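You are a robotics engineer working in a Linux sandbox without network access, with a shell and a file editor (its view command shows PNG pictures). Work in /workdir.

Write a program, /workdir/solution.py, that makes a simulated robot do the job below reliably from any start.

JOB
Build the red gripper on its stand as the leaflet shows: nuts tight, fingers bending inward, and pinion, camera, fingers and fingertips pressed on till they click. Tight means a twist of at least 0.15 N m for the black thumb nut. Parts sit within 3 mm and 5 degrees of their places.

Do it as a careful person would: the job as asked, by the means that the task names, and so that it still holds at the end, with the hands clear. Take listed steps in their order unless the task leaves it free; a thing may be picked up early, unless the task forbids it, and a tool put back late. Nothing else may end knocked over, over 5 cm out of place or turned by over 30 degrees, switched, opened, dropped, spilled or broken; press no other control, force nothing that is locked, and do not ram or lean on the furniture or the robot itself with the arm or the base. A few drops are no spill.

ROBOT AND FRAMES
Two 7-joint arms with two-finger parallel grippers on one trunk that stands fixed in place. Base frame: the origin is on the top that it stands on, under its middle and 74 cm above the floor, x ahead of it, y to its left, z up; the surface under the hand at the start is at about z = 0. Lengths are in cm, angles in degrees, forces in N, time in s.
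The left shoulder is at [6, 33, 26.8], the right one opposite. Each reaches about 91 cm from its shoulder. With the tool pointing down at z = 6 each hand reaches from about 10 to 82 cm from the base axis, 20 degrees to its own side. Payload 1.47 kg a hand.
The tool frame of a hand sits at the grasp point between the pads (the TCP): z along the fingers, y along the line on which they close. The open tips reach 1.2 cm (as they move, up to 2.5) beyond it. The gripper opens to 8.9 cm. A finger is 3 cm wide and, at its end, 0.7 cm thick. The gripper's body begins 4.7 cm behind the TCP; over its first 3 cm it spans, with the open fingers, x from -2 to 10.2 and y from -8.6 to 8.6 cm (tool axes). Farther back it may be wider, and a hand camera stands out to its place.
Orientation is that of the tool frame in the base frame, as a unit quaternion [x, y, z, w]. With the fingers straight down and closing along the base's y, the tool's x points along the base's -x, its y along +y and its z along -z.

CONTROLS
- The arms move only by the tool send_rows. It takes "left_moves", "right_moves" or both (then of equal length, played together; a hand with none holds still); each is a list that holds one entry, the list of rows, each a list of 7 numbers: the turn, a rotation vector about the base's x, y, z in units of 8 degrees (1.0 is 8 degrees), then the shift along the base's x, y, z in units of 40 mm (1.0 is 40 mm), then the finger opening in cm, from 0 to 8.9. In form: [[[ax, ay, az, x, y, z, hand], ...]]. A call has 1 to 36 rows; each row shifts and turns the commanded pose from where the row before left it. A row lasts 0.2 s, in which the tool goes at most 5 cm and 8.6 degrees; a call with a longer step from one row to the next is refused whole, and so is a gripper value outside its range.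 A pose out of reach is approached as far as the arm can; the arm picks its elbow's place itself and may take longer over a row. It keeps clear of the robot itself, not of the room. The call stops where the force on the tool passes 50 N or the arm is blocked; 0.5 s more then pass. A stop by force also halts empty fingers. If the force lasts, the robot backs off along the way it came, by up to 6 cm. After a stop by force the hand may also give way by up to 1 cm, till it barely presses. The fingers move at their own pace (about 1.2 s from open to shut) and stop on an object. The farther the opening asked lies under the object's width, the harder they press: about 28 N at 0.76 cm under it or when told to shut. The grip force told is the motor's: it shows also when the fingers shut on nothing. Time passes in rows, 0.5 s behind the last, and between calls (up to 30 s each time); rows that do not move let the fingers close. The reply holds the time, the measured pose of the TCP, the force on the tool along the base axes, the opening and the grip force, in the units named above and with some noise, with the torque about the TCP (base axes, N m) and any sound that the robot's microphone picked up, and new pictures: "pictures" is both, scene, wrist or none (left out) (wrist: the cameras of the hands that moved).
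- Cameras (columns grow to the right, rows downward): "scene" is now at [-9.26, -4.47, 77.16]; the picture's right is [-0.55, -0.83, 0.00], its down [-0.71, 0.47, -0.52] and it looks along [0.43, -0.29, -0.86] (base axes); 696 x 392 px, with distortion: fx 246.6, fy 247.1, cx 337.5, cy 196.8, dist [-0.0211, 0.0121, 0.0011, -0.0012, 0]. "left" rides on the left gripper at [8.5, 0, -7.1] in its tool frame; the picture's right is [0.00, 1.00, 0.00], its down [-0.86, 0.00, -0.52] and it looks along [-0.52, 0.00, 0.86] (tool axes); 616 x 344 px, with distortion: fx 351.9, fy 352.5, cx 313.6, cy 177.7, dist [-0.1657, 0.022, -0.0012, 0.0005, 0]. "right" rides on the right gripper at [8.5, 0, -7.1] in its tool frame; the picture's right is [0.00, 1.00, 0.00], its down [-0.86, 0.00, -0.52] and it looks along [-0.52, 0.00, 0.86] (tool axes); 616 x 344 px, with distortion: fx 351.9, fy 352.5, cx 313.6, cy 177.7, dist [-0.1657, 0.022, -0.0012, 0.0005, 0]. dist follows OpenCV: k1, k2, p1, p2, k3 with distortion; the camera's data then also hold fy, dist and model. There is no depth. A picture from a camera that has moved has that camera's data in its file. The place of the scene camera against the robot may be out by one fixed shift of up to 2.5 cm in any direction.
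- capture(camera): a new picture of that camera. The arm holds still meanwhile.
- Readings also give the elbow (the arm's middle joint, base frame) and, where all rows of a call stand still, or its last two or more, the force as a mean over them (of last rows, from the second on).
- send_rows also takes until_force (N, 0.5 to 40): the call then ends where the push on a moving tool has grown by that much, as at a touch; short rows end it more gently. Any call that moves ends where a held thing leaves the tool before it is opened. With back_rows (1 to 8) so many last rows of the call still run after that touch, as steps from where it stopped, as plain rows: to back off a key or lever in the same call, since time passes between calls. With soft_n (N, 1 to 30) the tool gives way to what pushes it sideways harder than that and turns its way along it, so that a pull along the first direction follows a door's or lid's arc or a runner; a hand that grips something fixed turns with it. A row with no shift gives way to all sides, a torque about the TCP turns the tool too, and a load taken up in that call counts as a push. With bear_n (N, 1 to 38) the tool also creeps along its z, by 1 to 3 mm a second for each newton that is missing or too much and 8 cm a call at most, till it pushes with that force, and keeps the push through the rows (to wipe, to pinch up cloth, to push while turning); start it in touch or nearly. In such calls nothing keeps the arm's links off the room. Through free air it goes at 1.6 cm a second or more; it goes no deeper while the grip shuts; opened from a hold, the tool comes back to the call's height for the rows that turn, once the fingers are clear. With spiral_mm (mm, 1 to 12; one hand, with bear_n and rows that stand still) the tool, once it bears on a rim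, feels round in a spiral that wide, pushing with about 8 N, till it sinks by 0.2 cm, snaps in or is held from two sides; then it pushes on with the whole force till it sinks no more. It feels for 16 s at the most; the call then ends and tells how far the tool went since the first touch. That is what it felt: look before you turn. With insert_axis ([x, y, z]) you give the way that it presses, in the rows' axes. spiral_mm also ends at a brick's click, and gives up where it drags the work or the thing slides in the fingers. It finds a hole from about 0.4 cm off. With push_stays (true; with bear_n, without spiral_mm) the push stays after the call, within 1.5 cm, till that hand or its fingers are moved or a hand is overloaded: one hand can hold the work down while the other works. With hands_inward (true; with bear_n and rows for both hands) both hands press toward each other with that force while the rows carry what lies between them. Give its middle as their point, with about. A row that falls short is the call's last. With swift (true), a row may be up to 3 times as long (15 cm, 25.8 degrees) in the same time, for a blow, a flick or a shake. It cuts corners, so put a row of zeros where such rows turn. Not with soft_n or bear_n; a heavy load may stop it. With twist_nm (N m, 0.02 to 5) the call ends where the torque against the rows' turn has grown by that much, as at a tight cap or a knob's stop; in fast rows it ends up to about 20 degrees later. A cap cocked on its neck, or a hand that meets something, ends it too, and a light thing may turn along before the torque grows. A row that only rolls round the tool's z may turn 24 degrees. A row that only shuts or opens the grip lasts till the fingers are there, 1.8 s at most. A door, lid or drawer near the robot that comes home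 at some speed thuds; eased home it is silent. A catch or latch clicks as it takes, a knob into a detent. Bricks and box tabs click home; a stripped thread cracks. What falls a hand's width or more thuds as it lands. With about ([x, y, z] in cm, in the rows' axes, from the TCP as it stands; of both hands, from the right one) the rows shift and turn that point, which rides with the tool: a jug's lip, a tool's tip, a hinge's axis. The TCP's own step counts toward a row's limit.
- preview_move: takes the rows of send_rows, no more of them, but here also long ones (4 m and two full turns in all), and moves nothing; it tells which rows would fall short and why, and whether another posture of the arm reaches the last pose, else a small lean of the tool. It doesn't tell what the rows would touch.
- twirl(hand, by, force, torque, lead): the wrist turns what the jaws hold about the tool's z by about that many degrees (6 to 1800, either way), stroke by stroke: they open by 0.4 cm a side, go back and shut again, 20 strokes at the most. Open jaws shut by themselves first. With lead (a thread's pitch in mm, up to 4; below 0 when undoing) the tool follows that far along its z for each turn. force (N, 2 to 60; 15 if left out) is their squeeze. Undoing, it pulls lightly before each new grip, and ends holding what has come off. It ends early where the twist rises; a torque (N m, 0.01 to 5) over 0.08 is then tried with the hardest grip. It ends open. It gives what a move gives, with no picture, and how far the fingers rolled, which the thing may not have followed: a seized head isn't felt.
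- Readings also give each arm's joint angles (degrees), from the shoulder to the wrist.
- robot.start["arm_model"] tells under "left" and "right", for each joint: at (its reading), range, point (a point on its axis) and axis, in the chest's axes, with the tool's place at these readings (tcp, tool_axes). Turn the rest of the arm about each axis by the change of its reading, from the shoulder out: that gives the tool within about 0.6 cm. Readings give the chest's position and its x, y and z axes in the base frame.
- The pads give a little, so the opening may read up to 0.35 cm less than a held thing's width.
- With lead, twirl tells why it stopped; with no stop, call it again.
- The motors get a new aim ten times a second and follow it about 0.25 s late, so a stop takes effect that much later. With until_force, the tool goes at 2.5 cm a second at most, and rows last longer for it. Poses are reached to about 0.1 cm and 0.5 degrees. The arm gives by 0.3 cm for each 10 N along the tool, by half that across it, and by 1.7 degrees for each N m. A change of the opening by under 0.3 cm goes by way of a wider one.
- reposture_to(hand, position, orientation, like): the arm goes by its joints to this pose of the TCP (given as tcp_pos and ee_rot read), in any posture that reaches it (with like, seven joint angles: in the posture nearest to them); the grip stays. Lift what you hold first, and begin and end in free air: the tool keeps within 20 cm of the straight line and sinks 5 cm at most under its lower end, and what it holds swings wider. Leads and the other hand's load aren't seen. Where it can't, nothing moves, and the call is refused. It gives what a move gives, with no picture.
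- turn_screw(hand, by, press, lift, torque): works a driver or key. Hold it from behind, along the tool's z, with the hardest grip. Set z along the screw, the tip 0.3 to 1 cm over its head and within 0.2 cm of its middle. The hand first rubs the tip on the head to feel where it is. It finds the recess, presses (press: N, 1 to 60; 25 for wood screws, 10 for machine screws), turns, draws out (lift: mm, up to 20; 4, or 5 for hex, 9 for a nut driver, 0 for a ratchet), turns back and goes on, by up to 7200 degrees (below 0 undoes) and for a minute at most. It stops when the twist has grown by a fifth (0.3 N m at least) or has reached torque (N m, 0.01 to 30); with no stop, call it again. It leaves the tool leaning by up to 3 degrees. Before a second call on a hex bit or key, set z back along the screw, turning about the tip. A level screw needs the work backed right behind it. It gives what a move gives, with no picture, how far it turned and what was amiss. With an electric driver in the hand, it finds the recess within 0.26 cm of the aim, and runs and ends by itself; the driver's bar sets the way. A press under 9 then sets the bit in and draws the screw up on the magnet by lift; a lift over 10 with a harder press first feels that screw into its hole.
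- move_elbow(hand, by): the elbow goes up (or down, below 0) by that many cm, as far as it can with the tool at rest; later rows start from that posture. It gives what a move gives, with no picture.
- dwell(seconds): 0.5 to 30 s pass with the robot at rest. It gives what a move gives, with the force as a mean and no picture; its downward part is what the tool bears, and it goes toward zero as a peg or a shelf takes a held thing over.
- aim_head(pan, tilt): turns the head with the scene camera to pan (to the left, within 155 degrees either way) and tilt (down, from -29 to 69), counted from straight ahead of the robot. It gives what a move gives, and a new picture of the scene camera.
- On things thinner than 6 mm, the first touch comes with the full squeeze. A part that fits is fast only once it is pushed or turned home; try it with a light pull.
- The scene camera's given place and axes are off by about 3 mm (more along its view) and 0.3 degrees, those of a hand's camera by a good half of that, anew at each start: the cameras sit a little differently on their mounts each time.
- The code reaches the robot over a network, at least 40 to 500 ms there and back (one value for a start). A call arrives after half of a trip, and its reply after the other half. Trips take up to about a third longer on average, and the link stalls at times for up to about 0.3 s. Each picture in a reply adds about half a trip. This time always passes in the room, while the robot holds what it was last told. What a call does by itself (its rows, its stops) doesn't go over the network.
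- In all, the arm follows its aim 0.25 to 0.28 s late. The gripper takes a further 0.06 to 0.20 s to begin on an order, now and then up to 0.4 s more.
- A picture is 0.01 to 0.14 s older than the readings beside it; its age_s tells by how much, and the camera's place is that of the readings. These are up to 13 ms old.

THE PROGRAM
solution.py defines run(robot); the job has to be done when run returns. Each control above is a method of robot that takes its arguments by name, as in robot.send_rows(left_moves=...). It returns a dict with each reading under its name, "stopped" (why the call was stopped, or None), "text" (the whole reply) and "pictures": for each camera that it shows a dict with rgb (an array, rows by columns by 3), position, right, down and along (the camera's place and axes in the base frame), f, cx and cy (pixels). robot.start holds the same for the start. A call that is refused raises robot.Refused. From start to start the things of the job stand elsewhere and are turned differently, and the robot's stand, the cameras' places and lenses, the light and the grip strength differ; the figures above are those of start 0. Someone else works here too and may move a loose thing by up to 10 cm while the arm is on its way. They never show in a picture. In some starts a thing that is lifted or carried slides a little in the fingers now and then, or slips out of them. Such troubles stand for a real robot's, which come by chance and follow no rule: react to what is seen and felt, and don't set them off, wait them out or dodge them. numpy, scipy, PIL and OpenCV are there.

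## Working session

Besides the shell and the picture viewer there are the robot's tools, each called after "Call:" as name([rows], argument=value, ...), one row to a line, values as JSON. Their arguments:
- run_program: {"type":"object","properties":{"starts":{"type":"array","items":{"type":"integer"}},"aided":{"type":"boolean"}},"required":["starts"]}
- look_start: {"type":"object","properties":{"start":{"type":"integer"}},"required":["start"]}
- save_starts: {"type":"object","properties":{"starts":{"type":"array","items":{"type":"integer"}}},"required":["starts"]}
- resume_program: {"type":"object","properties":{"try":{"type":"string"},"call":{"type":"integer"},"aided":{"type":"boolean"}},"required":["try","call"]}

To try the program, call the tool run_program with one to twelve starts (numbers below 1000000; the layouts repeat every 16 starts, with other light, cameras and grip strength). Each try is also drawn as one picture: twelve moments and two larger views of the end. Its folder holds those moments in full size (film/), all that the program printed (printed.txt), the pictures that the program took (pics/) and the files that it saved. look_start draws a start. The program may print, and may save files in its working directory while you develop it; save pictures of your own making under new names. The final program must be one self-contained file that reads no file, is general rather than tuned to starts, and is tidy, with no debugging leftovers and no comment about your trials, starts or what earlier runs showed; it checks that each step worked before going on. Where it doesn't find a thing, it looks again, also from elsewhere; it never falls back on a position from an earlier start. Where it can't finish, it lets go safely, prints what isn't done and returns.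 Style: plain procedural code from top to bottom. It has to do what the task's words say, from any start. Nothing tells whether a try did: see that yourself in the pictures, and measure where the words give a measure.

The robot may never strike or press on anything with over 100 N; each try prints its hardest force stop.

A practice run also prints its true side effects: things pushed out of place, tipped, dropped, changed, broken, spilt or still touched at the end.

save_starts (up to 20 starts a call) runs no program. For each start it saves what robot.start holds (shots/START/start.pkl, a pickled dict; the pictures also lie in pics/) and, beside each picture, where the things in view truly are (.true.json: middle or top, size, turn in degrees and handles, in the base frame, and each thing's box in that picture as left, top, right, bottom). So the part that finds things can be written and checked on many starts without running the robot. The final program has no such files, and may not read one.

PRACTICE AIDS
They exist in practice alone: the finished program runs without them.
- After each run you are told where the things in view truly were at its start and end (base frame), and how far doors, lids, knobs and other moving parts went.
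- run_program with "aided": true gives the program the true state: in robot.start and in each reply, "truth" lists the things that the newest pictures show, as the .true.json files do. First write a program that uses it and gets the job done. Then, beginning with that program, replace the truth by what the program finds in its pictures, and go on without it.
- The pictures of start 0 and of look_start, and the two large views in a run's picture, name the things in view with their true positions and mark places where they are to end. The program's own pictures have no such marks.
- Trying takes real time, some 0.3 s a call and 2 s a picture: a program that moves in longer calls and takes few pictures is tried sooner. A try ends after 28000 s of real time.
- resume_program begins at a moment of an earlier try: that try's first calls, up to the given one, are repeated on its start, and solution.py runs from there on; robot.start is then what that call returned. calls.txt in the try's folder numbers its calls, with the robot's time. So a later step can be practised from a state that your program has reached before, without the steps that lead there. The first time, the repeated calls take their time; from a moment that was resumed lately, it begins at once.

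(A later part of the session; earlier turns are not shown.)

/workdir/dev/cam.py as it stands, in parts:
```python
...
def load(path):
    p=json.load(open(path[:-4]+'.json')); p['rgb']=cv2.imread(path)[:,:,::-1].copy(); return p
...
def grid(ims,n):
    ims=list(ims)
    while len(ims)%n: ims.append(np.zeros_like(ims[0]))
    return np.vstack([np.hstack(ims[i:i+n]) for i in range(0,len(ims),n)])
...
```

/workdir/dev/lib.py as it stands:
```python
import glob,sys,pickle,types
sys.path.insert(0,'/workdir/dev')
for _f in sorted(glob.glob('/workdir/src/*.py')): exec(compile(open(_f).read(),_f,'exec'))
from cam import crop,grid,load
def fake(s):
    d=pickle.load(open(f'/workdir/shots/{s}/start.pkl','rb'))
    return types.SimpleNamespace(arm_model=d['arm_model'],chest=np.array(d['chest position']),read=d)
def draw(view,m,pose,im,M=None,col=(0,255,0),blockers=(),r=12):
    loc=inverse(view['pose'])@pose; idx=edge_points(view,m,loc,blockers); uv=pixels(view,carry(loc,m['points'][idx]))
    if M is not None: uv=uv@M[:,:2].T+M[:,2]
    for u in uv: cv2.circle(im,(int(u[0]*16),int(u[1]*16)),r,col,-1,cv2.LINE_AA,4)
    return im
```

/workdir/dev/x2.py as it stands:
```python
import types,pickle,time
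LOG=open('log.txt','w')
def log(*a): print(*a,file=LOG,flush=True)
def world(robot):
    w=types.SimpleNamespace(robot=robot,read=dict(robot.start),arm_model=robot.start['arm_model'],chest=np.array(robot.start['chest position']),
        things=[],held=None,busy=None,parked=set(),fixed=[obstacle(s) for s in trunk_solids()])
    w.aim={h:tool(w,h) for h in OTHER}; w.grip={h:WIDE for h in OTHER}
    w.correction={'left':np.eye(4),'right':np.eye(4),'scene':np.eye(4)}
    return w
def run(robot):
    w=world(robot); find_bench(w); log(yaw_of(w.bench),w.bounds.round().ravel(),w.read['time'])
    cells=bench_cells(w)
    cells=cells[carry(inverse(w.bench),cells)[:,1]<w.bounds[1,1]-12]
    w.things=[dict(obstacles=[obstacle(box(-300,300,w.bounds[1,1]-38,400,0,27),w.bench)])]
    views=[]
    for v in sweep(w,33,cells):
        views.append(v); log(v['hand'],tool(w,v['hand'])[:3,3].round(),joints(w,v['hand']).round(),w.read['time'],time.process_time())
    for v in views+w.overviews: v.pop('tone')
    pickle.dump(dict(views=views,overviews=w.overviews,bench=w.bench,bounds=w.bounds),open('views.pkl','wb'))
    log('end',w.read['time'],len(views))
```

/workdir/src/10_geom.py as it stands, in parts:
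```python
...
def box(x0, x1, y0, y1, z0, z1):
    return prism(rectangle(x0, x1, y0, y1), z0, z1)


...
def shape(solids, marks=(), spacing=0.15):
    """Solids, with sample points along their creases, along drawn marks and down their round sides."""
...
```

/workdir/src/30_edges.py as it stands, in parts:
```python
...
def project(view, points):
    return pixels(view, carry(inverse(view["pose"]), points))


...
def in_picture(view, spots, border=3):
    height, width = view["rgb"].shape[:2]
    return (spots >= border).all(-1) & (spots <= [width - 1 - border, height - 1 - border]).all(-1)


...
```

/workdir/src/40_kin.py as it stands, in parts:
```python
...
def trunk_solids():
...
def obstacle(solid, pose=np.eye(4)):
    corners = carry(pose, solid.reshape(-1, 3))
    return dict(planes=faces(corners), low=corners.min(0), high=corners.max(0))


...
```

Call:
run_program(starts=[2,3,6,7,8,9,10,11,12,13,14,15])

```text
start 2: the program ran to its end; ended at 55 s after 31 calls; force stops 0; side effects: none; picture: runs/010_start2/film.png
truly, at the start (base frame, cm): servo motor middle [41.0, 7.0, 2.5], turned -159.0 degrees; motor driver middle [53.9, 37.5, 1.6], turned -63.0 degrees; spacer sleeve middle [24.4, 21.8, 1.1], turned -92.0 degrees; spacer sleeve middle [19.4, 11.1, 1.1], turned -27.0 degrees; spacer sleeve middle [15.2, 24.3, 1.1], turned 101.0 degrees; spacer sleeve middle [29.6, 25.2, 1.1], turned 125.0 degrees; guide deck middle [40.5, 21.8, 0.8], turned -79.0 degrees; slotted cover middle [36.1, -6.4, 0.7], turned -70.0 degrees; toothed slider middle [20.9, 34.0, 1.6], turned -60.0 degrees; toothed slider middle [15.4, 1.9, 1.6], turned -150.0 degrees; black thumb nut middle [14.4, 8.7, 1.0], turned 172.0 degrees; black thumb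 nut middle [31.2, -22.2, 1.0], turned 93.0 degrees; black thumb nut middle [24.3, -17.3, 1.0], turned -20.0 degrees; black thumb nut middle [22.9, -4.8, 1.0], turned 102.0 degrees; brass pinion middle [32.3, 44.5, 0.5], turned -173.0 degrees; gripper finger middle [10.0, -12.7, 2.9], turned -160.0 degrees
truly, at the end (base frame, cm): servo motor middle [41.0, 7.0, 2.5], turned -159.0 degrees; motor driver middle [53.9, 37.5, 1.6], turned -63.0 degrees; spacer sleeve middle [24.4, 21.8, 1.1], turned -92.0 degrees; spacer sleeve middle [19.4, 11.1, 1.1], turned -27.0 degrees; spacer sleeve middle [15.2, 24.3, 1.1], turned 101.0 degrees; spacer sleeve middle [29.6, 25.2, 1.1], turned 125.0 degrees; guide deck middle [40.5, 21.8, 0.8], turned -79.0 degrees; slotted cover middle [36.1, -6.4, 0.7], turned -70.0 degrees; toothed slider middle [20.9, 34.0, 1.6], turned -60.0 degrees; toothed slider middle [15.4, 1.9, 1.6], turned -150.0 degrees; black thumb nut middle [14.4, 8.7, 1.0], turned 172.0 degrees; black thumb nut middle [31.2, -22.2, 1.0], turned 93.0 degrees; black thumb nut middle [24.3, -17.3, 1.0], turned -20.0 degrees; black thumb nut middle [22.9, -4.8, 1.0], turned 102.0 degrees; gripper finger middle [10.0, -12.7, 2.9], turned -160.0 degrees; rubber fingertip middle [23.0, -12.4, 1.0], turned 174.0 degrees

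start 3: the program ran to its end; ended at 73 s after 37 calls; force stops 0; side effects: none; picture: runs/010_start3/film.png
truly, at the start (base frame, cm): servo motor middle [17.1, -24.9, 2.5], turned -86.0 degrees; motor driver middle [11.3, -12.4, 1.6], turned -15.0 degrees; spacer sleeve middle [38.1, -20.7, 1.1], turned 86.0 degrees; spacer sleeve middle [38.4, -24.2, 1.1], turned -17.0 degrees; spacer sleeve middle [45.2, -8.9, 1.1], turned -109.0 degrees; spacer sleeve middle [13.9, -19.8, 1.1], turned -123.0 degrees; guide deck middle [37.0, -10.3, 0.8], turned -86.0 degrees; slotted cover middle [32.7, -45.2, 0.7], turned -9.0 degrees; toothed slider middle [21.4, 12.5, 1.6], turned -46.0 degrees; toothed slider middle [49.2, -65.9, 1.6], turned 131.0 degrees; black thumb nut middle [23.2, -34.0, 1.0], turned 65.0 degrees; black thumb nut middle [22.3, -52.0, 1.0], turned 154.0 degrees; black thumb nut middle [24.9, -17.7, 1.0], turned -86.0 degrees; black thumb nut middle [28.8, -62.5, 1.0], turned 139.0 degrees; brass pinion middle [18.4, -17.6, 0.5], turned -164.0 degrees; gripper finger middle [7.1, -21.3, 2.9], turned -93.0 degrees
truly, at the end (base frame, cm): servo motor middle [17.1, -24.9, 2.5], turned -86.0 degrees; motor driver middle [11.3, -12.4, 1.6], turned -15.0 degrees; spacer sleeve middle [38.1, -20.7, 1.1], turned 86.0 degrees; spacer sleeve middle [38.4, -24.2, 1.1], turned -17.0 degrees; spacer sleeve middle [45.2, -8.9, 1.1], turned -109.0 degrees; spacer sleeve middle [13.9, -19.8, 1.1], turned -123.0 degrees; guide deck middle [37.0, -10.3, 0.8], turned -86.0 degrees; slotted cover middle [32.7, -45.2, 0.7], turned -9.0 degrees; toothed slider middle [21.4, 12.5, 1.6], turned -46.0 degrees; toothed slider middle [49.2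, -65.9, 1.6], turned 131.0 degrees; black thumb nut middle [23.2, -34.0, 1.0], turned 65.0 degrees; black thumb nut middle [24.9, -17.7, 1.0], turned -86.0 degrees; black thumb nut middle [28.8, -62.5, 1.0], turned 139.0 degrees; brass pinion middle [18.4, -17.6, 0.5], turned -164.0 degrees; gripper finger middle [7.1, -21.3, 2.9], turned -93.0 degrees; rubber fingertip middle [28.6, -15.0, 1.0], turned 10.0 degrees

start 6: the program ran to its end; ended at 56 s after 35 calls; force stops 0; side effects: none; picture: runs/010_start6/film.png
truly, at the start (base frame, cm): servo motor middle [15.6, -25.3, 2.5], turned 1.0 degrees; motor driver middle [21.4, -14.6, 1.6], turned 106.0 degrees; spacer sleeve middle [42.8, -18.2, 1.1], turned -10.0 degrees; spacer sleeve middle [21.3, -5.6, 1.1], turned 180.0 degrees; spacer sleeve middle [35.1, 10.8, 1.1], turned -138.0 degrees; spacer sleeve middle [7.0, -3.3, 1.1], turned 57.0 degrees; guide deck middle [33.0, -8.8, 0.8], turned -102.0 degrees; slotted cover middle [31.7, -44.8, 0.7], turned -121.0 degrees; toothed slider middle [20.9, 9.1, 1.6], turned -180.0 degrees; toothed slider middle [24.8, -66.1, 1.6], turned 116.0 degrees; black thumb nut middle [34.2, -67.0, 1.0], turned -26.0 degrees; black thumb nut middle [35.6, -58.2, 1.0], turned 127.0 degrees; black thumb nut middle [22.9, -57.4, 1.0], turned 38.0 degrees; black thumb nut middle [20.6, -38.5, 1.0], turned 142.0 degrees; brass pinion middle [18.0, -20.3, 0.5], turned -169.0 degrees; gripper finger middle [37.4, -26.0, 2.9], turned 136.0 degrees
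truly, at the end (base frame, cm): servo motor middle [15.6, -25.3, 2.5], turned 1.0 degrees; motor driver middle [21.4, -14.6, 1.6], turned 106.0 degrees; spacer sleeve middle [42.8, -18.2, 1.1], turned -10.0 degrees; spacer sleeve middle [21.3, -5.6, 1.1], turned 180.0 degrees; spacer sleeve middle [35.1, 10.8, 1.1], turned -138.0 degrees; guide deck middle [33.0, -8.8, 0.8], turned -102.0 degrees; slotted cover middle [31.7, -44.8, 0.7], turned -121.0 degrees; toothed slider middle [20.9, 9.1, 1.6], turned -180.0 degrees; toothed slider middle [24.8, -66.1, 1.6], turned 116.0 degrees; black thumb nut middle [34.2, -67.0, 1.0], turned -26.0 degrees; black thumb nut middle [35.6, -58.2, 1.0], turned 127.0 degrees; black thumb nut middle [22.9, -57.4, 1.0], turned 38.0 degrees; black thumb nut middle [20.6, -38.5, 1.0], turned 142.0 degrees; brass pinion middle [18.0, -20.3, 0.5], turned -169.0 degrees; gripper finger middle [37.4, -26.0, 2.9], turned 136.0 degrees; rubber fingertip middle [36.1, -31.7, 1.0], turned -88.0 degrees

start 7: the program ran to its end; ended at 67 s after 33 calls; force stops 0; side effects: none; picture: runs/010_start7/film.png
truly, at the start (base frame, cm): servo motor middle [17.8, 19.5, 2.5], turned 63.0 degrees; motor driver middle [31.2, 46.5, 1.6], turned -32.0 degrees; spacer sleeve middle [65.3, 22.7, 1.1], turned 146.0 degrees; spacer sleeve middle [20.7, 25.4, 1.1], turned -84.0 degrees; spacer sleeve middle [26.0, 29.5, 1.1], turned -98.0 degrees; spacer sleeve middle [42.1, 23.6, 1.1], turned 162.0 degrees; guide deck middle [51.9, 21.3, 0.8], turned -129.0 degrees; slotted cover middle [9.0, -16.6, 0.7], turned 50.0 degrees; toothed slider middle [39.7, 33.9, 1.6], turned -65.0 degrees; toothed slider middle [26.4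, -18.6, 1.6], turned -42.0 degrees; black thumb nut middle [33.5, 1.4, 1.0], turned -169.0 degrees; black thumb nut middle [13.4, 10.5, 1.0], turned -27.0 degrees; black thumb nut middle [19.6, -12.3, 1.0], turned -39.0 degrees; black thumb nut middle [36.7, 10.4, 1.0], turned -127.0 degrees; brass pinion middle [43.6, 37.9, 0.5], turned -98.0 degrees; gripper finger middle [17.3, 7.1, 2.9], turned -117.0 degrees
truly, at the end (base frame, cm): servo motor middle [17.8, 19.5, 2.5], turned 63.0 degrees; motor driver middle [31.2, 46.5, 1.6], turned -32.0 degrees; spacer sleeve middle [20.7, 25.4, 1.1], turned -84.0 degrees; spacer sleeve middle [26.0, 29.5, 1.1], turned -98.0 degrees; spacer sleeve middle [42.1, 23.6, 1.1], turned 162.0 degrees; guide deck middle [51.9, 21.3, 0.8], turned -129.0 degrees; slotted cover middle [9.0, -16.6, 0.7], turned 50.0 degrees; toothed slider middle [39.7, 33.9, 1.6], turned -65.0 degrees; toothed slider middle [26.4, -18.6, 1.6], turned -42.0 degrees; black thumb nut middle [33.5, 1.4, 1.0], turned -169.0 degrees; black thumb nut middle [13.4, 10.5, 1.0], turned -27.0 degrees; black thumb nut middle [19.6, -12.3, 1.0], turned -39.0 degrees; black thumb nut middle [36.7, 10.4, 1.0], turned -127.0 degrees; brass pinion middle [43.6, 37.9, 0.5], turned -98.0 degrees; gripper finger middle [17.3, 7.1, 2.9], turned -117.0 degrees; rubber fingertip middle [26.4, 23.6, 1.0], turned -167.0 degrees

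start 8: the program ran to its end; ended at 66 s after 31 calls; force stops 0; side effects: none; picture: runs/010_start8/film.png
truly, at the start (base frame, cm): servo motor middle [58.1, 20.1, 2.5], turned 54.0 degrees; motor driver middle [29.5, 39.5, 1.6], turned 37.0 degrees; spacer sleeve middle [56.9, 47.0, 1.1], turned 108.0 degrees; spacer sleeve middle [20.9, 16.5, 1.1], turned 176.0 degrees; spacer sleeve middle [41.0, 9.9, 1.1], turned 47.0 degrees; spacer sleeve middle [41.7, 21.4, 1.1], turned -110.0 degrees; guide deck middle [52.4, 25.2, 0.8], turned -135.0 degrees; slotted cover middle [18.6, -5.4, 0.7], turned -149.0 degrees; toothed slider middle [34.5, 56.1, 1.6], turned 96.0 degrees; toothed slider middle [-9.0, 5.4, 1.6], turned 48.0 degrees; black thumb nut middle [25.3, 7.0, 1.0], turned 100.0 degrees; black thumb nut middle [-1.3, -14.8, 1.0], turned 103.0 degrees; black thumb nut middle [15.5, 24.6, 1.0], turned -161.0 degrees; black thumb nut middle [29.1, -23.1, 1.0], turned 78.0 degrees; brass pinion middle [33.4, 33.5, 0.5], turned -180.0 degrees; gripper finger middle [5.5, 20.2, 2.9], turned -129.0 degrees
truly, at the end (base frame, cm): servo motor middle [58.1, 20.1, 2.5], turned 54.0 degrees; motor driver middle [29.5, 39.5, 1.6], turned 37.0 degrees; spacer sleeve middle [56.9, 47.0, 1.1], turned 108.0 degrees; spacer sleeve middle [20.9, 16.5, 1.1], turned 176.0 degrees; spacer sleeve middle [41.0, 9.9, 1.1], turned 47.0 degrees; spacer sleeve middle [41.7, 21.4, 1.1], turned -110.0 degrees; guide deck middle [52.4, 25.2, 0.8], turned -135.0 degrees; slotted cover middle [18.6, -5.4, 0.7], turned -149.0 degrees; toothed slider middle [-9.0, 5.4, 1.6], turned 48.0 degrees; black thumb nut middle [25.3, 7.0, 1.0], turned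 100.0 degrees; black thumb nut middle [-1.3, -14.8, 1.0], turned 103.0 degrees; black thumb nut middle [15.5, 24.6, 1.0], turned -161.0 degrees; black thumb nut middle [29.1, -23.1, 1.0], turned 78.0 degrees; brass pinion middle [33.4, 33.5, 0.5], turned -180.0 degrees; gripper finger middle [5.5, 20.2, 2.9], turned -129.0 degrees; rubber fingertip middle [18.3, 31.4, 1.0], turned 179.0 degrees

start 9: the program ran to its end; ended at 53 s after 33 calls; force stops 0; side effects: none; picture: runs/010_start9/film.png
truly, at the start (base frame, cm): servo motor middle [11.1, -20.0, 2.5], turned -74.0 degrees; motor driver middle [21.7, -7.7, 1.6], turned -151.0 degrees; spacer sleeve middle [23.6, -23.0, 1.1], turned -159.0 degrees; spacer sleeve middle [27.7, -26.3, 1.1], turned -142.0 degrees; spacer sleeve middle [36.3, -32.4, 1.1], turned -153.0 degrees; spacer sleeve middle [34.6, -22.9, 1.1], turned 82.0 degrees; guide deck middle [41.4, -22.3, 0.8], turned 90.0 degrees; slotted cover middle [39.9, -57.0, 0.7], turned -100.0 degrees; toothed slider middle [17.3, 3.5, 1.6], turned 66.0 degrees; toothed slider middle [38.6, -44.4, 1.6], turned 82.0 degrees; black thumb nut middle [30.8, -80.2, 1.0], turned -123.0 degrees; black thumb nut middle [22.8, -44.4, 1.0], turned 115.0 degrees; black thumb nut middle [16.6, -73.3, 1.0], turned 89.0 degrees; black thumb nut middle [27.7, -55.3, 1.0], turned -41.0 degrees; brass pinion middle [5.9, -23.6, 0.5], turned -90.0 degrees; gripper finger middle [23.9, -64.0, 2.9], turned 88.0 degrees
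truly, at the end (base frame, cm): servo motor middle [11.1, -20.0, 2.5], turned -74.0 degrees; motor driver middle [21.7, -7.7, 1.6], turned -151.0 degrees; spacer sleeve middle [23.6, -23.0, 1.1], turned -159.0 degrees; spacer sleeve middle [27.7, -26.3, 1.1], turned -142.0 degrees; spacer sleeve middle [36.3, -32.4, 1.1], turned -153.0 degrees; spacer sleeve middle [34.6, -22.9, 1.1], turned 82.0 degrees; guide deck middle [41.4, -22.3, 0.8], turned 90.0 degrees; slotted cover middle [39.9, -57.0, 0.7], turned -100.0 degrees; toothed slider middle [17.3, 3.5, 1.6], turned 66.0 degrees; toothed slider middle [38.6, -44.4, 1.6], turned 82.0 degrees; black thumb nut middle [30.8, -80.2, 1.0], turned -123.0 degrees; black thumb nut middle [22.8, -44.4, 1.0], turned 115.0 degrees; black thumb nut middle [16.6, -73.3, 1.0], turned 89.0 degrees; black thumb nut middle [27.7, -55.3, 1.0], turned -41.0 degrees; brass pinion middle [5.9, -23.6, 0.5], turned -90.0 degrees; gripper finger middle [23.9, -64.0, 2.9], turned 88.0 degrees

start 10: the program ran to its end; ended at 59 s after 30 calls; force stops 0; side effects: none; picture: runs/010_start10/film.png
truly, at the start (base frame, cm): servo motor middle [20.4, 32.6, 2.5], turned -127.0 degrees; motor driver middle [24.1, 25.3, 1.6], turned -11.0 degrees; spacer sleeve middle [44.9, 25.4, 1.1], turned -33.0 degrees; spacer sleeve middle [40.5, 2.9, 1.1], turned 111.0 degrees; spacer sleeve middle [22.3, 18.7, 1.1], turned 101.0 degrees; spacer sleeve middle [53.3, 42.9, 1.1], turned -148.0 degrees; guide deck middle [32.2, 40.0, 0.8], turned -14.0 degrees; slotted cover middle [26.0, -1.4, 0.7], turned -79.0 degrees; toothed slider middle [49.7, 18.4, 1.6], turned -107.0 degrees; toothed slider middle [9.2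, -6.6, 1.6], turned -21.0 degrees; black thumb nut middle [28.6, -18.7, 1.0], turned -141.0 degrees; black thumb nut middle [2.2, -12.0, 1.0], turned 77.0 degrees; black thumb nut middle [0.7, 20.2, 1.0], turned 19.0 degrees; black thumb nut middle [34.1, 11.0, 1.0], turned 1.0 degrees; brass pinion middle [52.6, 27.5, 0.5], turned -56.0 degrees; gripper finger middle [17.6, 13.8, 2.9], turned 26.0 degrees
truly, at the end (base frame, cm): servo motor middle [20.4, 32.6, 2.5], turned -127.0 degrees; motor driver middle [24.1, 25.3, 1.6], turned -11.0 degrees; spacer sleeve middle [44.9, 25.4, 1.1], turned -33.0 degrees; spacer sleeve middle [40.5, 2.9, 1.1], turned 111.0 degrees; spacer sleeve middle [22.3, 18.7, 1.1], turned 101.0 degrees; spacer sleeve middle [53.3, 42.9, 1.1], turned -148.0 degrees; guide deck middle [32.2, 40.0, 0.8], turned -14.0 degrees; slotted cover middle [26.0, -1.4, 0.7], turned -79.0 degrees; toothed slider middle [49.7, 18.4, 1.6], turned -107.0 degrees; toothed slider middle [9.2, -6.6, 1.6], turned -21.0 degrees; black thumb nut middle [28.6, -18.7, 1.0], turned -141.0 degrees; black thumb nut middle [2.2, -12.0, 1.0], turned 77.0 degrees; black thumb nut middle [0.7, 20.2, 1.0], turned 19.0 degrees; black thumb nut middle [34.1, 11.0, 1.0], turned 1.0 degrees; brass pinion middle [52.6, 27.5, 0.5], turned -56.0 degrees; gripper finger middle [17.6, 13.8, 2.9], turned 26.0 degrees

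start 11: the program ran to its end; ended at 57 s after 34 calls; force stops 0; side effects: none; picture: runs/010_start11/film.png
truly, at the start (base frame, cm): motor driver middle [36.5, 18.4, 1.6], turned 75.0 degrees; spacer sleeve middle [28.2, 40.6, 1.1], turned -104.0 degrees; spacer sleeve middle [17.5, 8.1, 1.1], turned -109.0 degrees; spacer sleeve middle [23.5, 29.5, 1.1], turned -11.0 degrees; spacer sleeve middle [26.0, 56.6, 1.1], turned 35.0 degrees; guide deck middle [33.0, 29.9, 0.8], turned 110.0 degrees; slotted cover middle [29.1, -2.8, 0.7], turned -68.0 degrees; toothed slider middle [21.7, 49.1, 1.6], turned -149.0 degrees; toothed slider middle [30.1, -23.3, 1.6], turned 94.0 degrees; black thumb nut middle [8.3, -22.0, 1.0], turned 92.0 degrees; black thumb nut middle [30.7, 11.3, 1.0], turned -10.0 degrees; black thumb nut middle [4.2, 8.8, 1.0], turned 116.0 degrees; black thumb nut middle [42.5, -5.3, 1.0], turned 122.0 degrees; brass pinion middle [10.3, 26.1, 0.5], turned -155.0 degrees; gripper finger middle [10.7, 20.6, 2.9], turned -103.0 degrees; rubber fingertip middle [6.9, -16.4, 1.0], turned 152.0 degrees
truly, at the end (base frame, cm): motor driver middle [36.5, 18.4, 1.6], turned 75.0 degrees; spacer sleeve middle [28.2, 40.6, 1.1], turned -104.0 degrees; spacer sleeve middle [17.5, 8.1, 1.1], turned -109.0 degrees; spacer sleeve middle [23.5, 29.5, 1.1], turned -11.0 degrees; guide deck middle [33.0, 29.9, 0.8], turned 110.0 degrees; slotted cover middle [29.1, -2.8, 0.7], turned -68.0 degrees; toothed slider middle [21.7, 49.1, 1.6], turned -149.0 degrees; toothed slider middle [30.1, -23.3, 1.6], turned 94.0 degrees; black thumb nut middle [8.3, -22.0, 1.0], turned 92.0 degrees; black thumb nut middle [30.7, 11.3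, 1.0], turned -10.0 degrees; black thumb nut middle [4.2, 8.8, 1.0], turned 116.0 degrees; black thumb nut middle [42.5, -5.3, 1.0], turned 122.0 degrees; brass pinion middle [10.3, 26.1, 0.5], turned -155.0 degrees; gripper finger middle [10.7, 20.6, 2.9], turned -103.0 degrees; rubber fingertip middle [6.9, -16.4, 1.0], turned 152.0 degrees; gripper finger middle [18.6, -6.0, 2.9], turned 177.0 degrees

start 12: the program ran to its end; ended at 63 s after 33 calls; force stops 0; side effects: none; picture: runs/010_start12/film.png
truly, at the start (base frame, cm): servo motor middle [39.1, 33.9, 2.5], turned 140.0 degrees; motor driver middle [27.8, 27.9, 1.6], turned -172.0 degrees; spacer sleeve middle [38.5, 21.5, 1.1], turned 63.0 degrees; spacer sleeve middle [38.1, 7.0, 1.1], turned 8.0 degrees; guide deck middle [14.1, 15.8, 0.8], turned 90.0 degrees; slotted cover middle [31.8, -7.9, 0.7], turned -130.0 degrees; toothed slider middle [30.7, 37.8, 1.6], turned 136.0 degrees; toothed slider middle [12.6, -18.7, 1.6], turned 101.0 degrees; black thumb nut middle [36.0, 16.6, 1.0], turned -160.0 degrees; black thumb nut middle [19.5, 3.5, 1.0], turned -46.0 degrees; black thumb nut middle [43.1, 4.7, 1.0], turned -24.0 degrees; black thumb nut middle [23.4, -28.2, 1.0], turned -16.0 degrees; gripper finger middle [35.7, -33.5, 2.9], turned 143.0 degrees; rubber fingertip middle [42.4, -10.8, 1.0], turned 123.0 degrees; gripper finger middle [42.0, -20.4, 2.9], turned 126.0 degrees; rubber fingertip middle [22.7, 13.9, 1.0], turned 168.0 degrees
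truly, at the end (base frame, cm): servo motor middle [39.1, 33.9, 2.5], turned 140.0 degrees; motor driver middle [27.8, 27.9, 1.6], turned -172.0 degrees; spacer sleeve middle [38.5, 21.5, 1.1], turned 63.0 degrees; spacer sleeve middle [38.1, 7.0, 1.1], turned 8.0 degrees; spacer sleeve middle [20.3, 39.6, 1.1], turned -59.0 degrees; guide deck middle [14.1, 15.8, 0.8], turned 90.0 degrees; slotted cover middle [31.8, -7.9, 0.7], turned -130.0 degrees; toothed slider middle [30.7, 37.8, 1.6], turned 136.0 degrees; toothed slider middle [12.6, -18.7, 1.6], turned 101.0 degrees; black thumb nut middle [36.0, 16.6, 1.0], turned -160.0 degrees; black thumb nut middle [19.5, 3.5, 1.0], turned -46.0 degrees; black thumb nut middle [43.1, 4.7, 1.0], turned -24.0 degrees; black thumb nut middle [23.4, -28.2, 1.0], turned -16.0 degrees; gripper finger middle [35.7, -33.5, 2.9], turned 143.0 degrees; rubber fingertip middle [42.4, -10.8, 1.0], turned 123.0 degrees; gripper finger middle [42.0, -20.4, 2.9], turned 126.0 degrees

start 13: the program ran to its end; ended at 77 s after 37 calls; force stops 0; side effects: none; picture: runs/010_start13/film.png
truly, at the start (base frame, cm): servo motor middle [22.5, -13.3, 2.5], turned -83.0 degrees; motor driver middle [38.7, -23.6, 1.6], turned 71.0 degrees; spacer sleeve middle [35.9, 9.3, 1.1], turned 152.0 degrees; spacer sleeve middle [19.5, -6.4, 1.1], turned 171.0 degrees; spacer sleeve middle [28.4, -16.9, 1.1], turned 90.0 degrees; spacer sleeve middle [13.8, -12.9, 1.1], turned -3.0 degrees; guide deck middle [35.0, -8.0, 0.8], turned -89.0 degrees; slotted cover middle [40.2, -48.8, 0.7], turned -85.0 degrees; toothed slider middle [10.6, -5.8, 1.6], turned 63.0 degrees; toothed slider middle [27.1, -57.7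, 1.6], turned 166.0 degrees; black thumb nut middle [13.1, -22.9, 1.0], turned -115.0 degrees; black thumb nut middle [41.8, -35.0, 1.0], turned 60.0 degrees; black thumb nut middle [28.4, -48.3, 1.0], turned -103.0 degrees; brass pinion middle [17.7, -23.7, 0.5], turned -69.0 degrees; gripper finger middle [34.9, -61.8, 2.9], turned -26.0 degrees; rubber fingertip middle [51.8, -51.5, 1.0], turned 45.0 degrees
truly, at the end (base frame, cm): servo motor middle [22.5, -13.3, 2.5], turned -83.0 degrees; motor driver middle [38.7, -23.6, 1.6], turned 71.0 degrees; spacer sleeve middle [35.9, 9.3, 1.1], turned 152.0 degrees; spacer sleeve middle [19.5, -6.4, 1.1], turned 171.0 degrees; spacer sleeve middle [28.4, -16.9, 1.1], turned 90.0 degrees; spacer sleeve middle [13.8, -12.9, 1.1], turned -3.0 degrees; guide deck middle [35.0, -8.0, 0.8], turned -89.0 degrees; slotted cover middle [40.2, -48.8, 0.7], turned -85.0 degrees; toothed slider middle [10.6, -5.8, 1.6], turned 63.0 degrees; toothed slider middle [27.1, -57.7, 1.6], turned 166.0 degrees; black thumb nut middle [13.1, -22.9, 1.0], turned -115.0 degrees; black thumb nut middle [41.8, -35.0, 1.0], turned 60.0 degrees; brass pinion middle [17.7, -23.7, 0.5], turned -69.0 degrees; gripper finger middle [34.9, -61.8, 2.9], turned -26.0 degrees; rubber fingertip middle [51.8, -51.5, 1.0], turned 45.0 degrees; gripper finger middle [30.6, -39.8, 2.9], turned -35.0 degrees

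start 14: the program ran to its end; ended at 71 s after 39 calls; force stops 0; side effects: none; picture: runs/010_start14/film.png
truly, at the start (base frame, cm): servo motor middle [5.7, 14.5, 2.5], turned -93.0 degrees; motor driver middle [10.7, 7.9, 1.6], turned -105.0 degrees; spacer sleeve middle [10.3, 2.2, 1.1], turned 152.0 degrees; spacer sleeve middle [28.0, 40.4, 1.1], turned 164.0 degrees; spacer sleeve middle [36.9, 14.5, 1.1], turned 89.0 degrees; spacer sleeve middle [-3.2, 21.4, 1.1], turned 87.0 degrees; guide deck middle [21.1, 25.1, 0.8], turned -105.0 degrees; slotted cover middle [28.6, -15.8, 0.7], turned -159.0 degrees; toothed slider middle [4.9, -15.1, 1.6], turned 98.0 degrees; black thumb nut middle [-1.4, 10.7, 1.0], turned 168.0 degrees; black thumb nut middle [17.2, -34.9, 1.0], turned 148.0 degrees; black thumb nut middle [35.8, 7.1, 1.0], turned 17.0 degrees; black thumb nut middle [22.7, -6.8, 1.0], turned -176.0 degrees; gripper finger middle [22.9, -29.0, 2.9], turned 76.0 degrees; rubber fingertip middle [10.7, -21.2, 1.0], turned 166.0 degrees; gripper finger middle [36.7, -26.4, 2.9], turned -87.0 degrees
truly, at the end (base frame, cm): servo motor middle [5.7, 14.5, 2.5], turned -93.0 degrees; motor driver middle [10.7, 7.9, 1.6], turned -105.0 degrees; spacer sleeve middle [10.3, 2.2, 1.1], turned 152.0 degrees; spacer sleeve middle [28.0, 40.4, 1.1], turned 164.0 degrees; spacer sleeve middle [36.9, 14.5, 1.1], turned 89.0 degrees; spacer sleeve middle [-3.2, 21.4, 1.1], turned 87.0 degrees; guide deck middle [21.1, 25.1, 0.8], turned -105.0 degrees; slotted cover middle [28.6, -15.8, 0.7], turned -159.0 degrees; toothed slider middle [17.6, 42.9, 1.6], turned -65.0 degrees; toothed slider middle [4.9, -15.1, 1.6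], turned 98.0 degrees; black thumb nut middle [-1.4, 10.7, 1.0], turned 168.0 degrees; black thumb nut middle [35.8, 7.1, 1.0], turned 17.0 degrees; black thumb nut middle [22.7, -6.8, 1.0], turned -176.0 degrees; brass pinion middle [21.9, 36.3, 0.5], turned -160.0 degrees; gripper finger middle [22.9, -29.0, 2.9], turned 76.0 degrees; rubber fingertip middle [10.7, -21.2, 1.0], turned 166.0 degrees

start 15: the program ran to its end; ended at 71 s after 28 calls; force stops 0; side effects: none; picture: runs/010_start15/film.png
truly, at the start (base frame, cm): servo motor middle [29.6, 3.1, 2.5], turned 175.0 degrees; motor driver middle [35.3, 24.0, 1.6], turned -107.0 degrees; spacer sleeve middle [43.6, 25.4, 1.1], turned 99.0 degrees; spacer sleeve middle [47.1, 18.8, 1.1], turned 82.0 degrees; spacer sleeve middle [61.0, 43.0, 1.1], turned 159.0 degrees; spacer sleeve middle [13.3, 22.2, 1.1], turned 23.0 degrees; guide deck middle [35.6, 45.0, 0.8], turned 106.0 degrees; slotted cover middle [18.6, -25.2, 0.7], turned 18.0 degrees; toothed slider middle [47.9, 28.1, 1.6], turned -54.0 degrees; toothed slider middle [18.4, 17.1, 1.6], turned 68.0 degrees; black thumb nut middle [27.5, 32.0, 1.0], turned -27.0 degrees; black thumb nut middle [-6.9, -6.0, 1.0], turned 174.0 degrees; black thumb nut middle [31.3, 9.1, 1.0], turned 65.0 degrees; black thumb nut middle [8.4, -10.2, 1.0], turned -132.0 degrees; brass pinion middle [46.9, 37.9, 0.5], turned 129.0 degrees; gripper finger middle [46.3, 12.1, 2.9], turned -31.0 degrees
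truly, at the end (base frame, cm): servo motor middle [29.6, 3.1, 2.5], turned 175.0 degrees; motor driver middle [35.3, 24.0, 1.6], turned -107.0 degrees; spacer sleeve middle [43.6, 25.4, 1.1], turned 99.0 degrees; spacer sleeve middle [47.1, 18.8, 1.1], turned 82.0 degrees; spacer sleeve middle [61.0, 43.0, 1.1], turned 159.0 degrees; spacer sleeve middle [13.3, 22.2, 1.1], turned 23.0 degrees; guide deck middle [35.6, 45.0, 0.8], turned 106.0 degrees; slotted cover middle [18.6, -25.2, 0.7], turned 18.0 degrees; toothed slider middle [47.9, 28.1, 1.6], turned -54.0 degrees; toothed slider middle [18.4, 17.1, 1.6], turned 68.0 degrees; black thumb nut middle [27.5, 32.0, 1.0], turned -27.0 degrees; black thumb nut middle [-6.9, -6.0, 1.0], turned 174.0 degrees; black thumb nut middle [31.3, 9.1, 1.0], turned 65.0 degrees; black thumb nut middle [8.4, -10.2, 1.0], turned -132.0 degrees; brass pinion middle [46.9, 37.9, 0.5], turned 129.0 degrees; gripper finger middle [46.3, 12.1, 2.9], turned -31.0 degrees
```

```bash
cd /workdir; cat > dev/t4.py <<'EOF'
exec(open('/workdir/dev/lib.py').read())
d=pickle.load(open(sys.argv[1]+'/views.pkl','rb'))
cv2.imwrite('v/a.png',grid([v['rgb'][:,:,::-1] for v in d['views']],3))
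EOF
python dev/t4.py runs/009_start5; for i in runs/009* runs/010*; do head -1 $i/log.txt; tail -1 $i/log.txt; done | paste - -
```

```text
-90.0 [-124.   -3.  107.   76.] 6.6	end 60.7 14
-90.0 [-140.   -5.   47.   74.] 6.2	end 62.6 11
-90.0 [-140.  -10.   41.   70.] 5.8	end 55.9 9
-135.0 [-148.  -24.   27.   56.] 6.4	end 65.4 9
-135.0 [-188.  -27.   27.   54.] 6.3	end 58.6 10
-90.0 [-140.  -10.   43.   70.] 5.9	end 56.7 9
-90.0 [-140.   -6.   49.   75.] 6.4	end 62.5 11
-90.0 [-140.   -6.   87.   74.] 7.5	end 75.8 13
-90.0 [-140.  -13.   54.   67.] 6.3	end 70.3 11
-135.0 [-178.  -24.   27.   56.] 7.7	end 70.5 8
-90.0 [-139.   -6.   47.   74.] 6.3	end 55.1 10
-90.0 [-140.   -5.   89.   75.] 7.3	end 72.6 13
-90.0 [-140.   -4.   89.   77.] 6.5	end 56.0 13
-135.0 [-163.  -25.   28.   54.] 6.2	end 67.0 9
-135.5 [-178.  -26.   28.   54.] 6.2	end 65.6 9
-89.5 [-135.   -5.   99.   77.] 6.8	end 52.4 13
```

View /workdir/v/a.png

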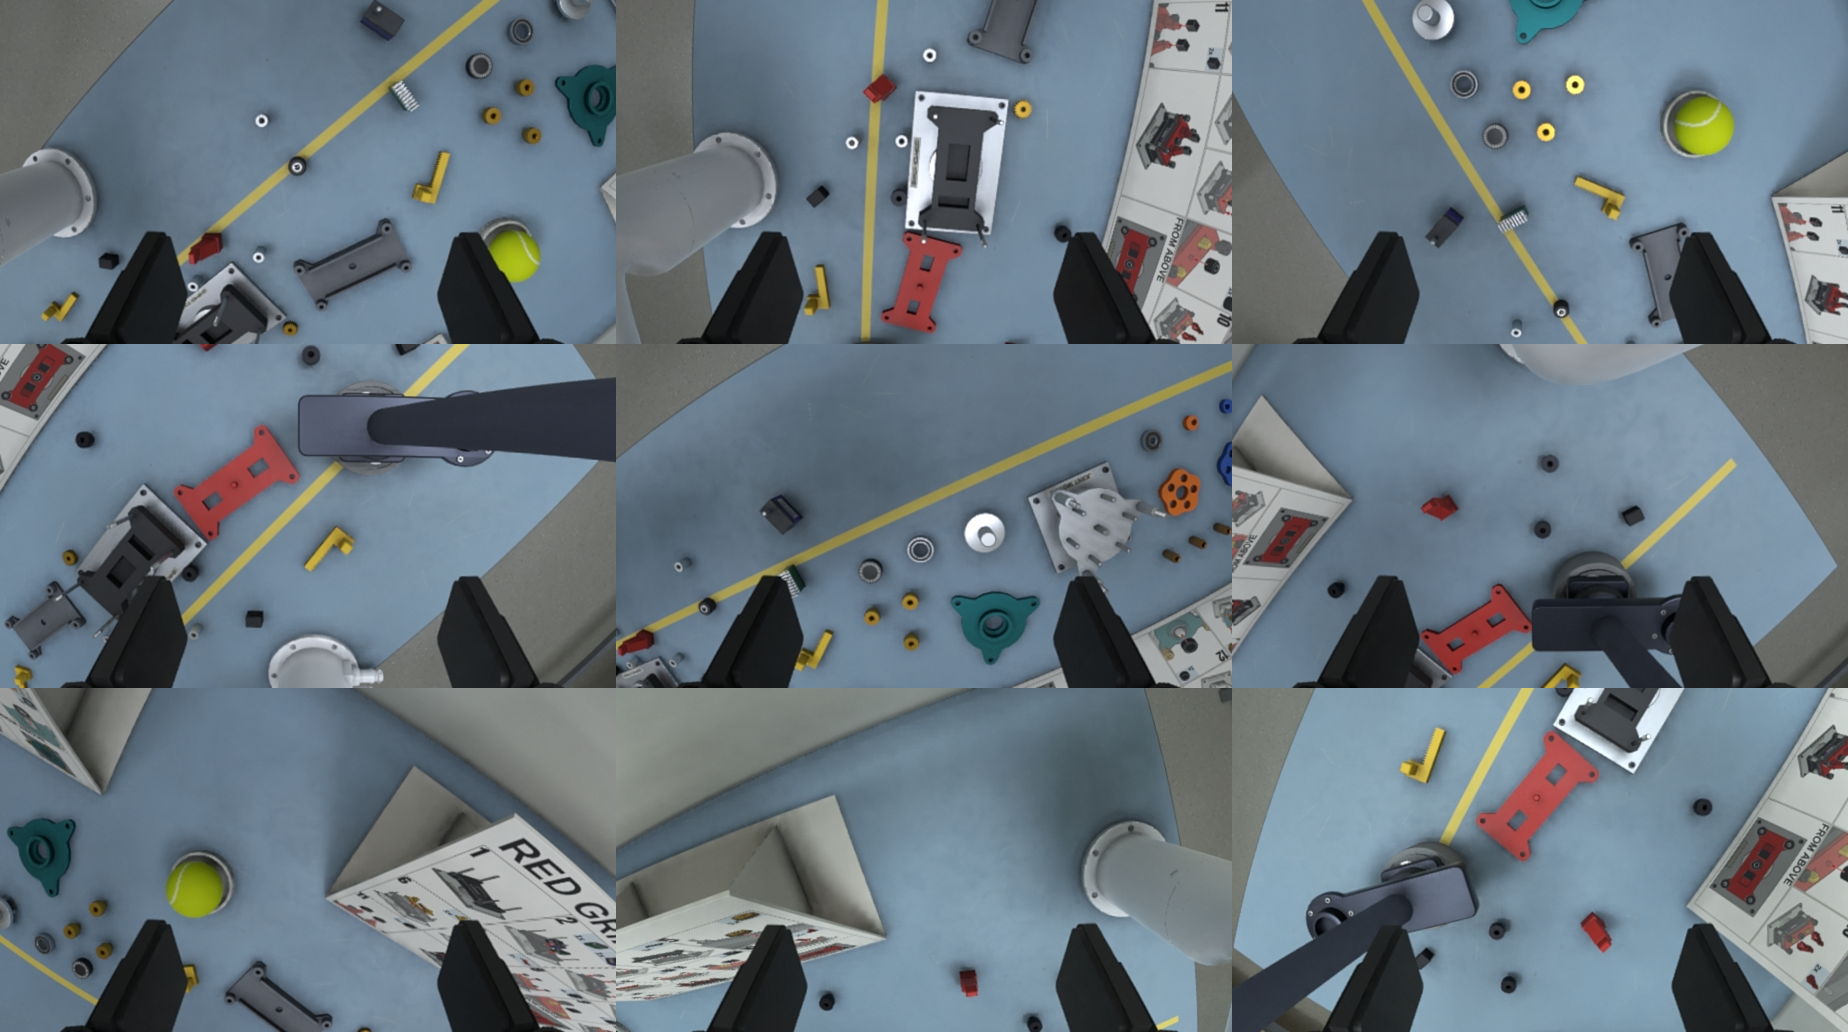

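```bash
cd /workdir
cat > dev/sv.py <<'EOF'
exec(open('/workdir/dev/lib.py').read())
def survey_data(s):
    p=[x for x in glob.glob(f'/workdir/runs/0[01][09]_start{s}') if x.split('/')[-1][:3] in('009','010')][0]
    d=pickle.load(open(p+'/views.pkl','rb'))
    for v in d['views']+d['overviews']: v['tone']=cv2.GaussianBlur(np.sqrt(v['rgb'].astype(np.float32)+10),(0,0),0.6)
    w=fake(s); w.bench,w.bounds,w.overviews=d['bench'],d['bounds'],d['overviews']; w.things=[]; w.held=None
    w.fixed=[obstacle(x) for x in trunk_solids()]+[obstacle(box(-300,300,w.bounds[1,1]-2,400,-10,300),w.bench)]
    return w,d['views']
EOF
cat > dev/t5.py <<'EOF'
exec(open('/workdir/dev/sv.py').read())
T=shape(trunk_solids(),spacing=.4)
ims=[]
for s in (5,8,14,10,6,4):
    w,vs=survey_data(s)
    for v in vs:
        uv=project(v,[[0,0,5.]])
        if in_picture(v,uv,40)[0] and len(ims)<12:
            im=v['rgb'][:,:,::-1].copy(); im=(255*(im/255.)**.7).astype(np.uint8); im=cv2.resize(im,None,fx=2,fy=2,interpolation=cv2.INTER_CUBIC)
            draw(v,T,np.eye(4),im,np.array([[2,0,.5],[0,2,.5]]),r=14)
            c=np.clip((uv[0]*2-230).astype(int),0,[1232-460,688-460]); ims.append(im[c[1]:c[1]+460,c[0]:c[0]+460])
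cv2.imwrite('v/a.png',grid(ims,4))
EOF
python dev/t5.py
```

```text
(no output)
```

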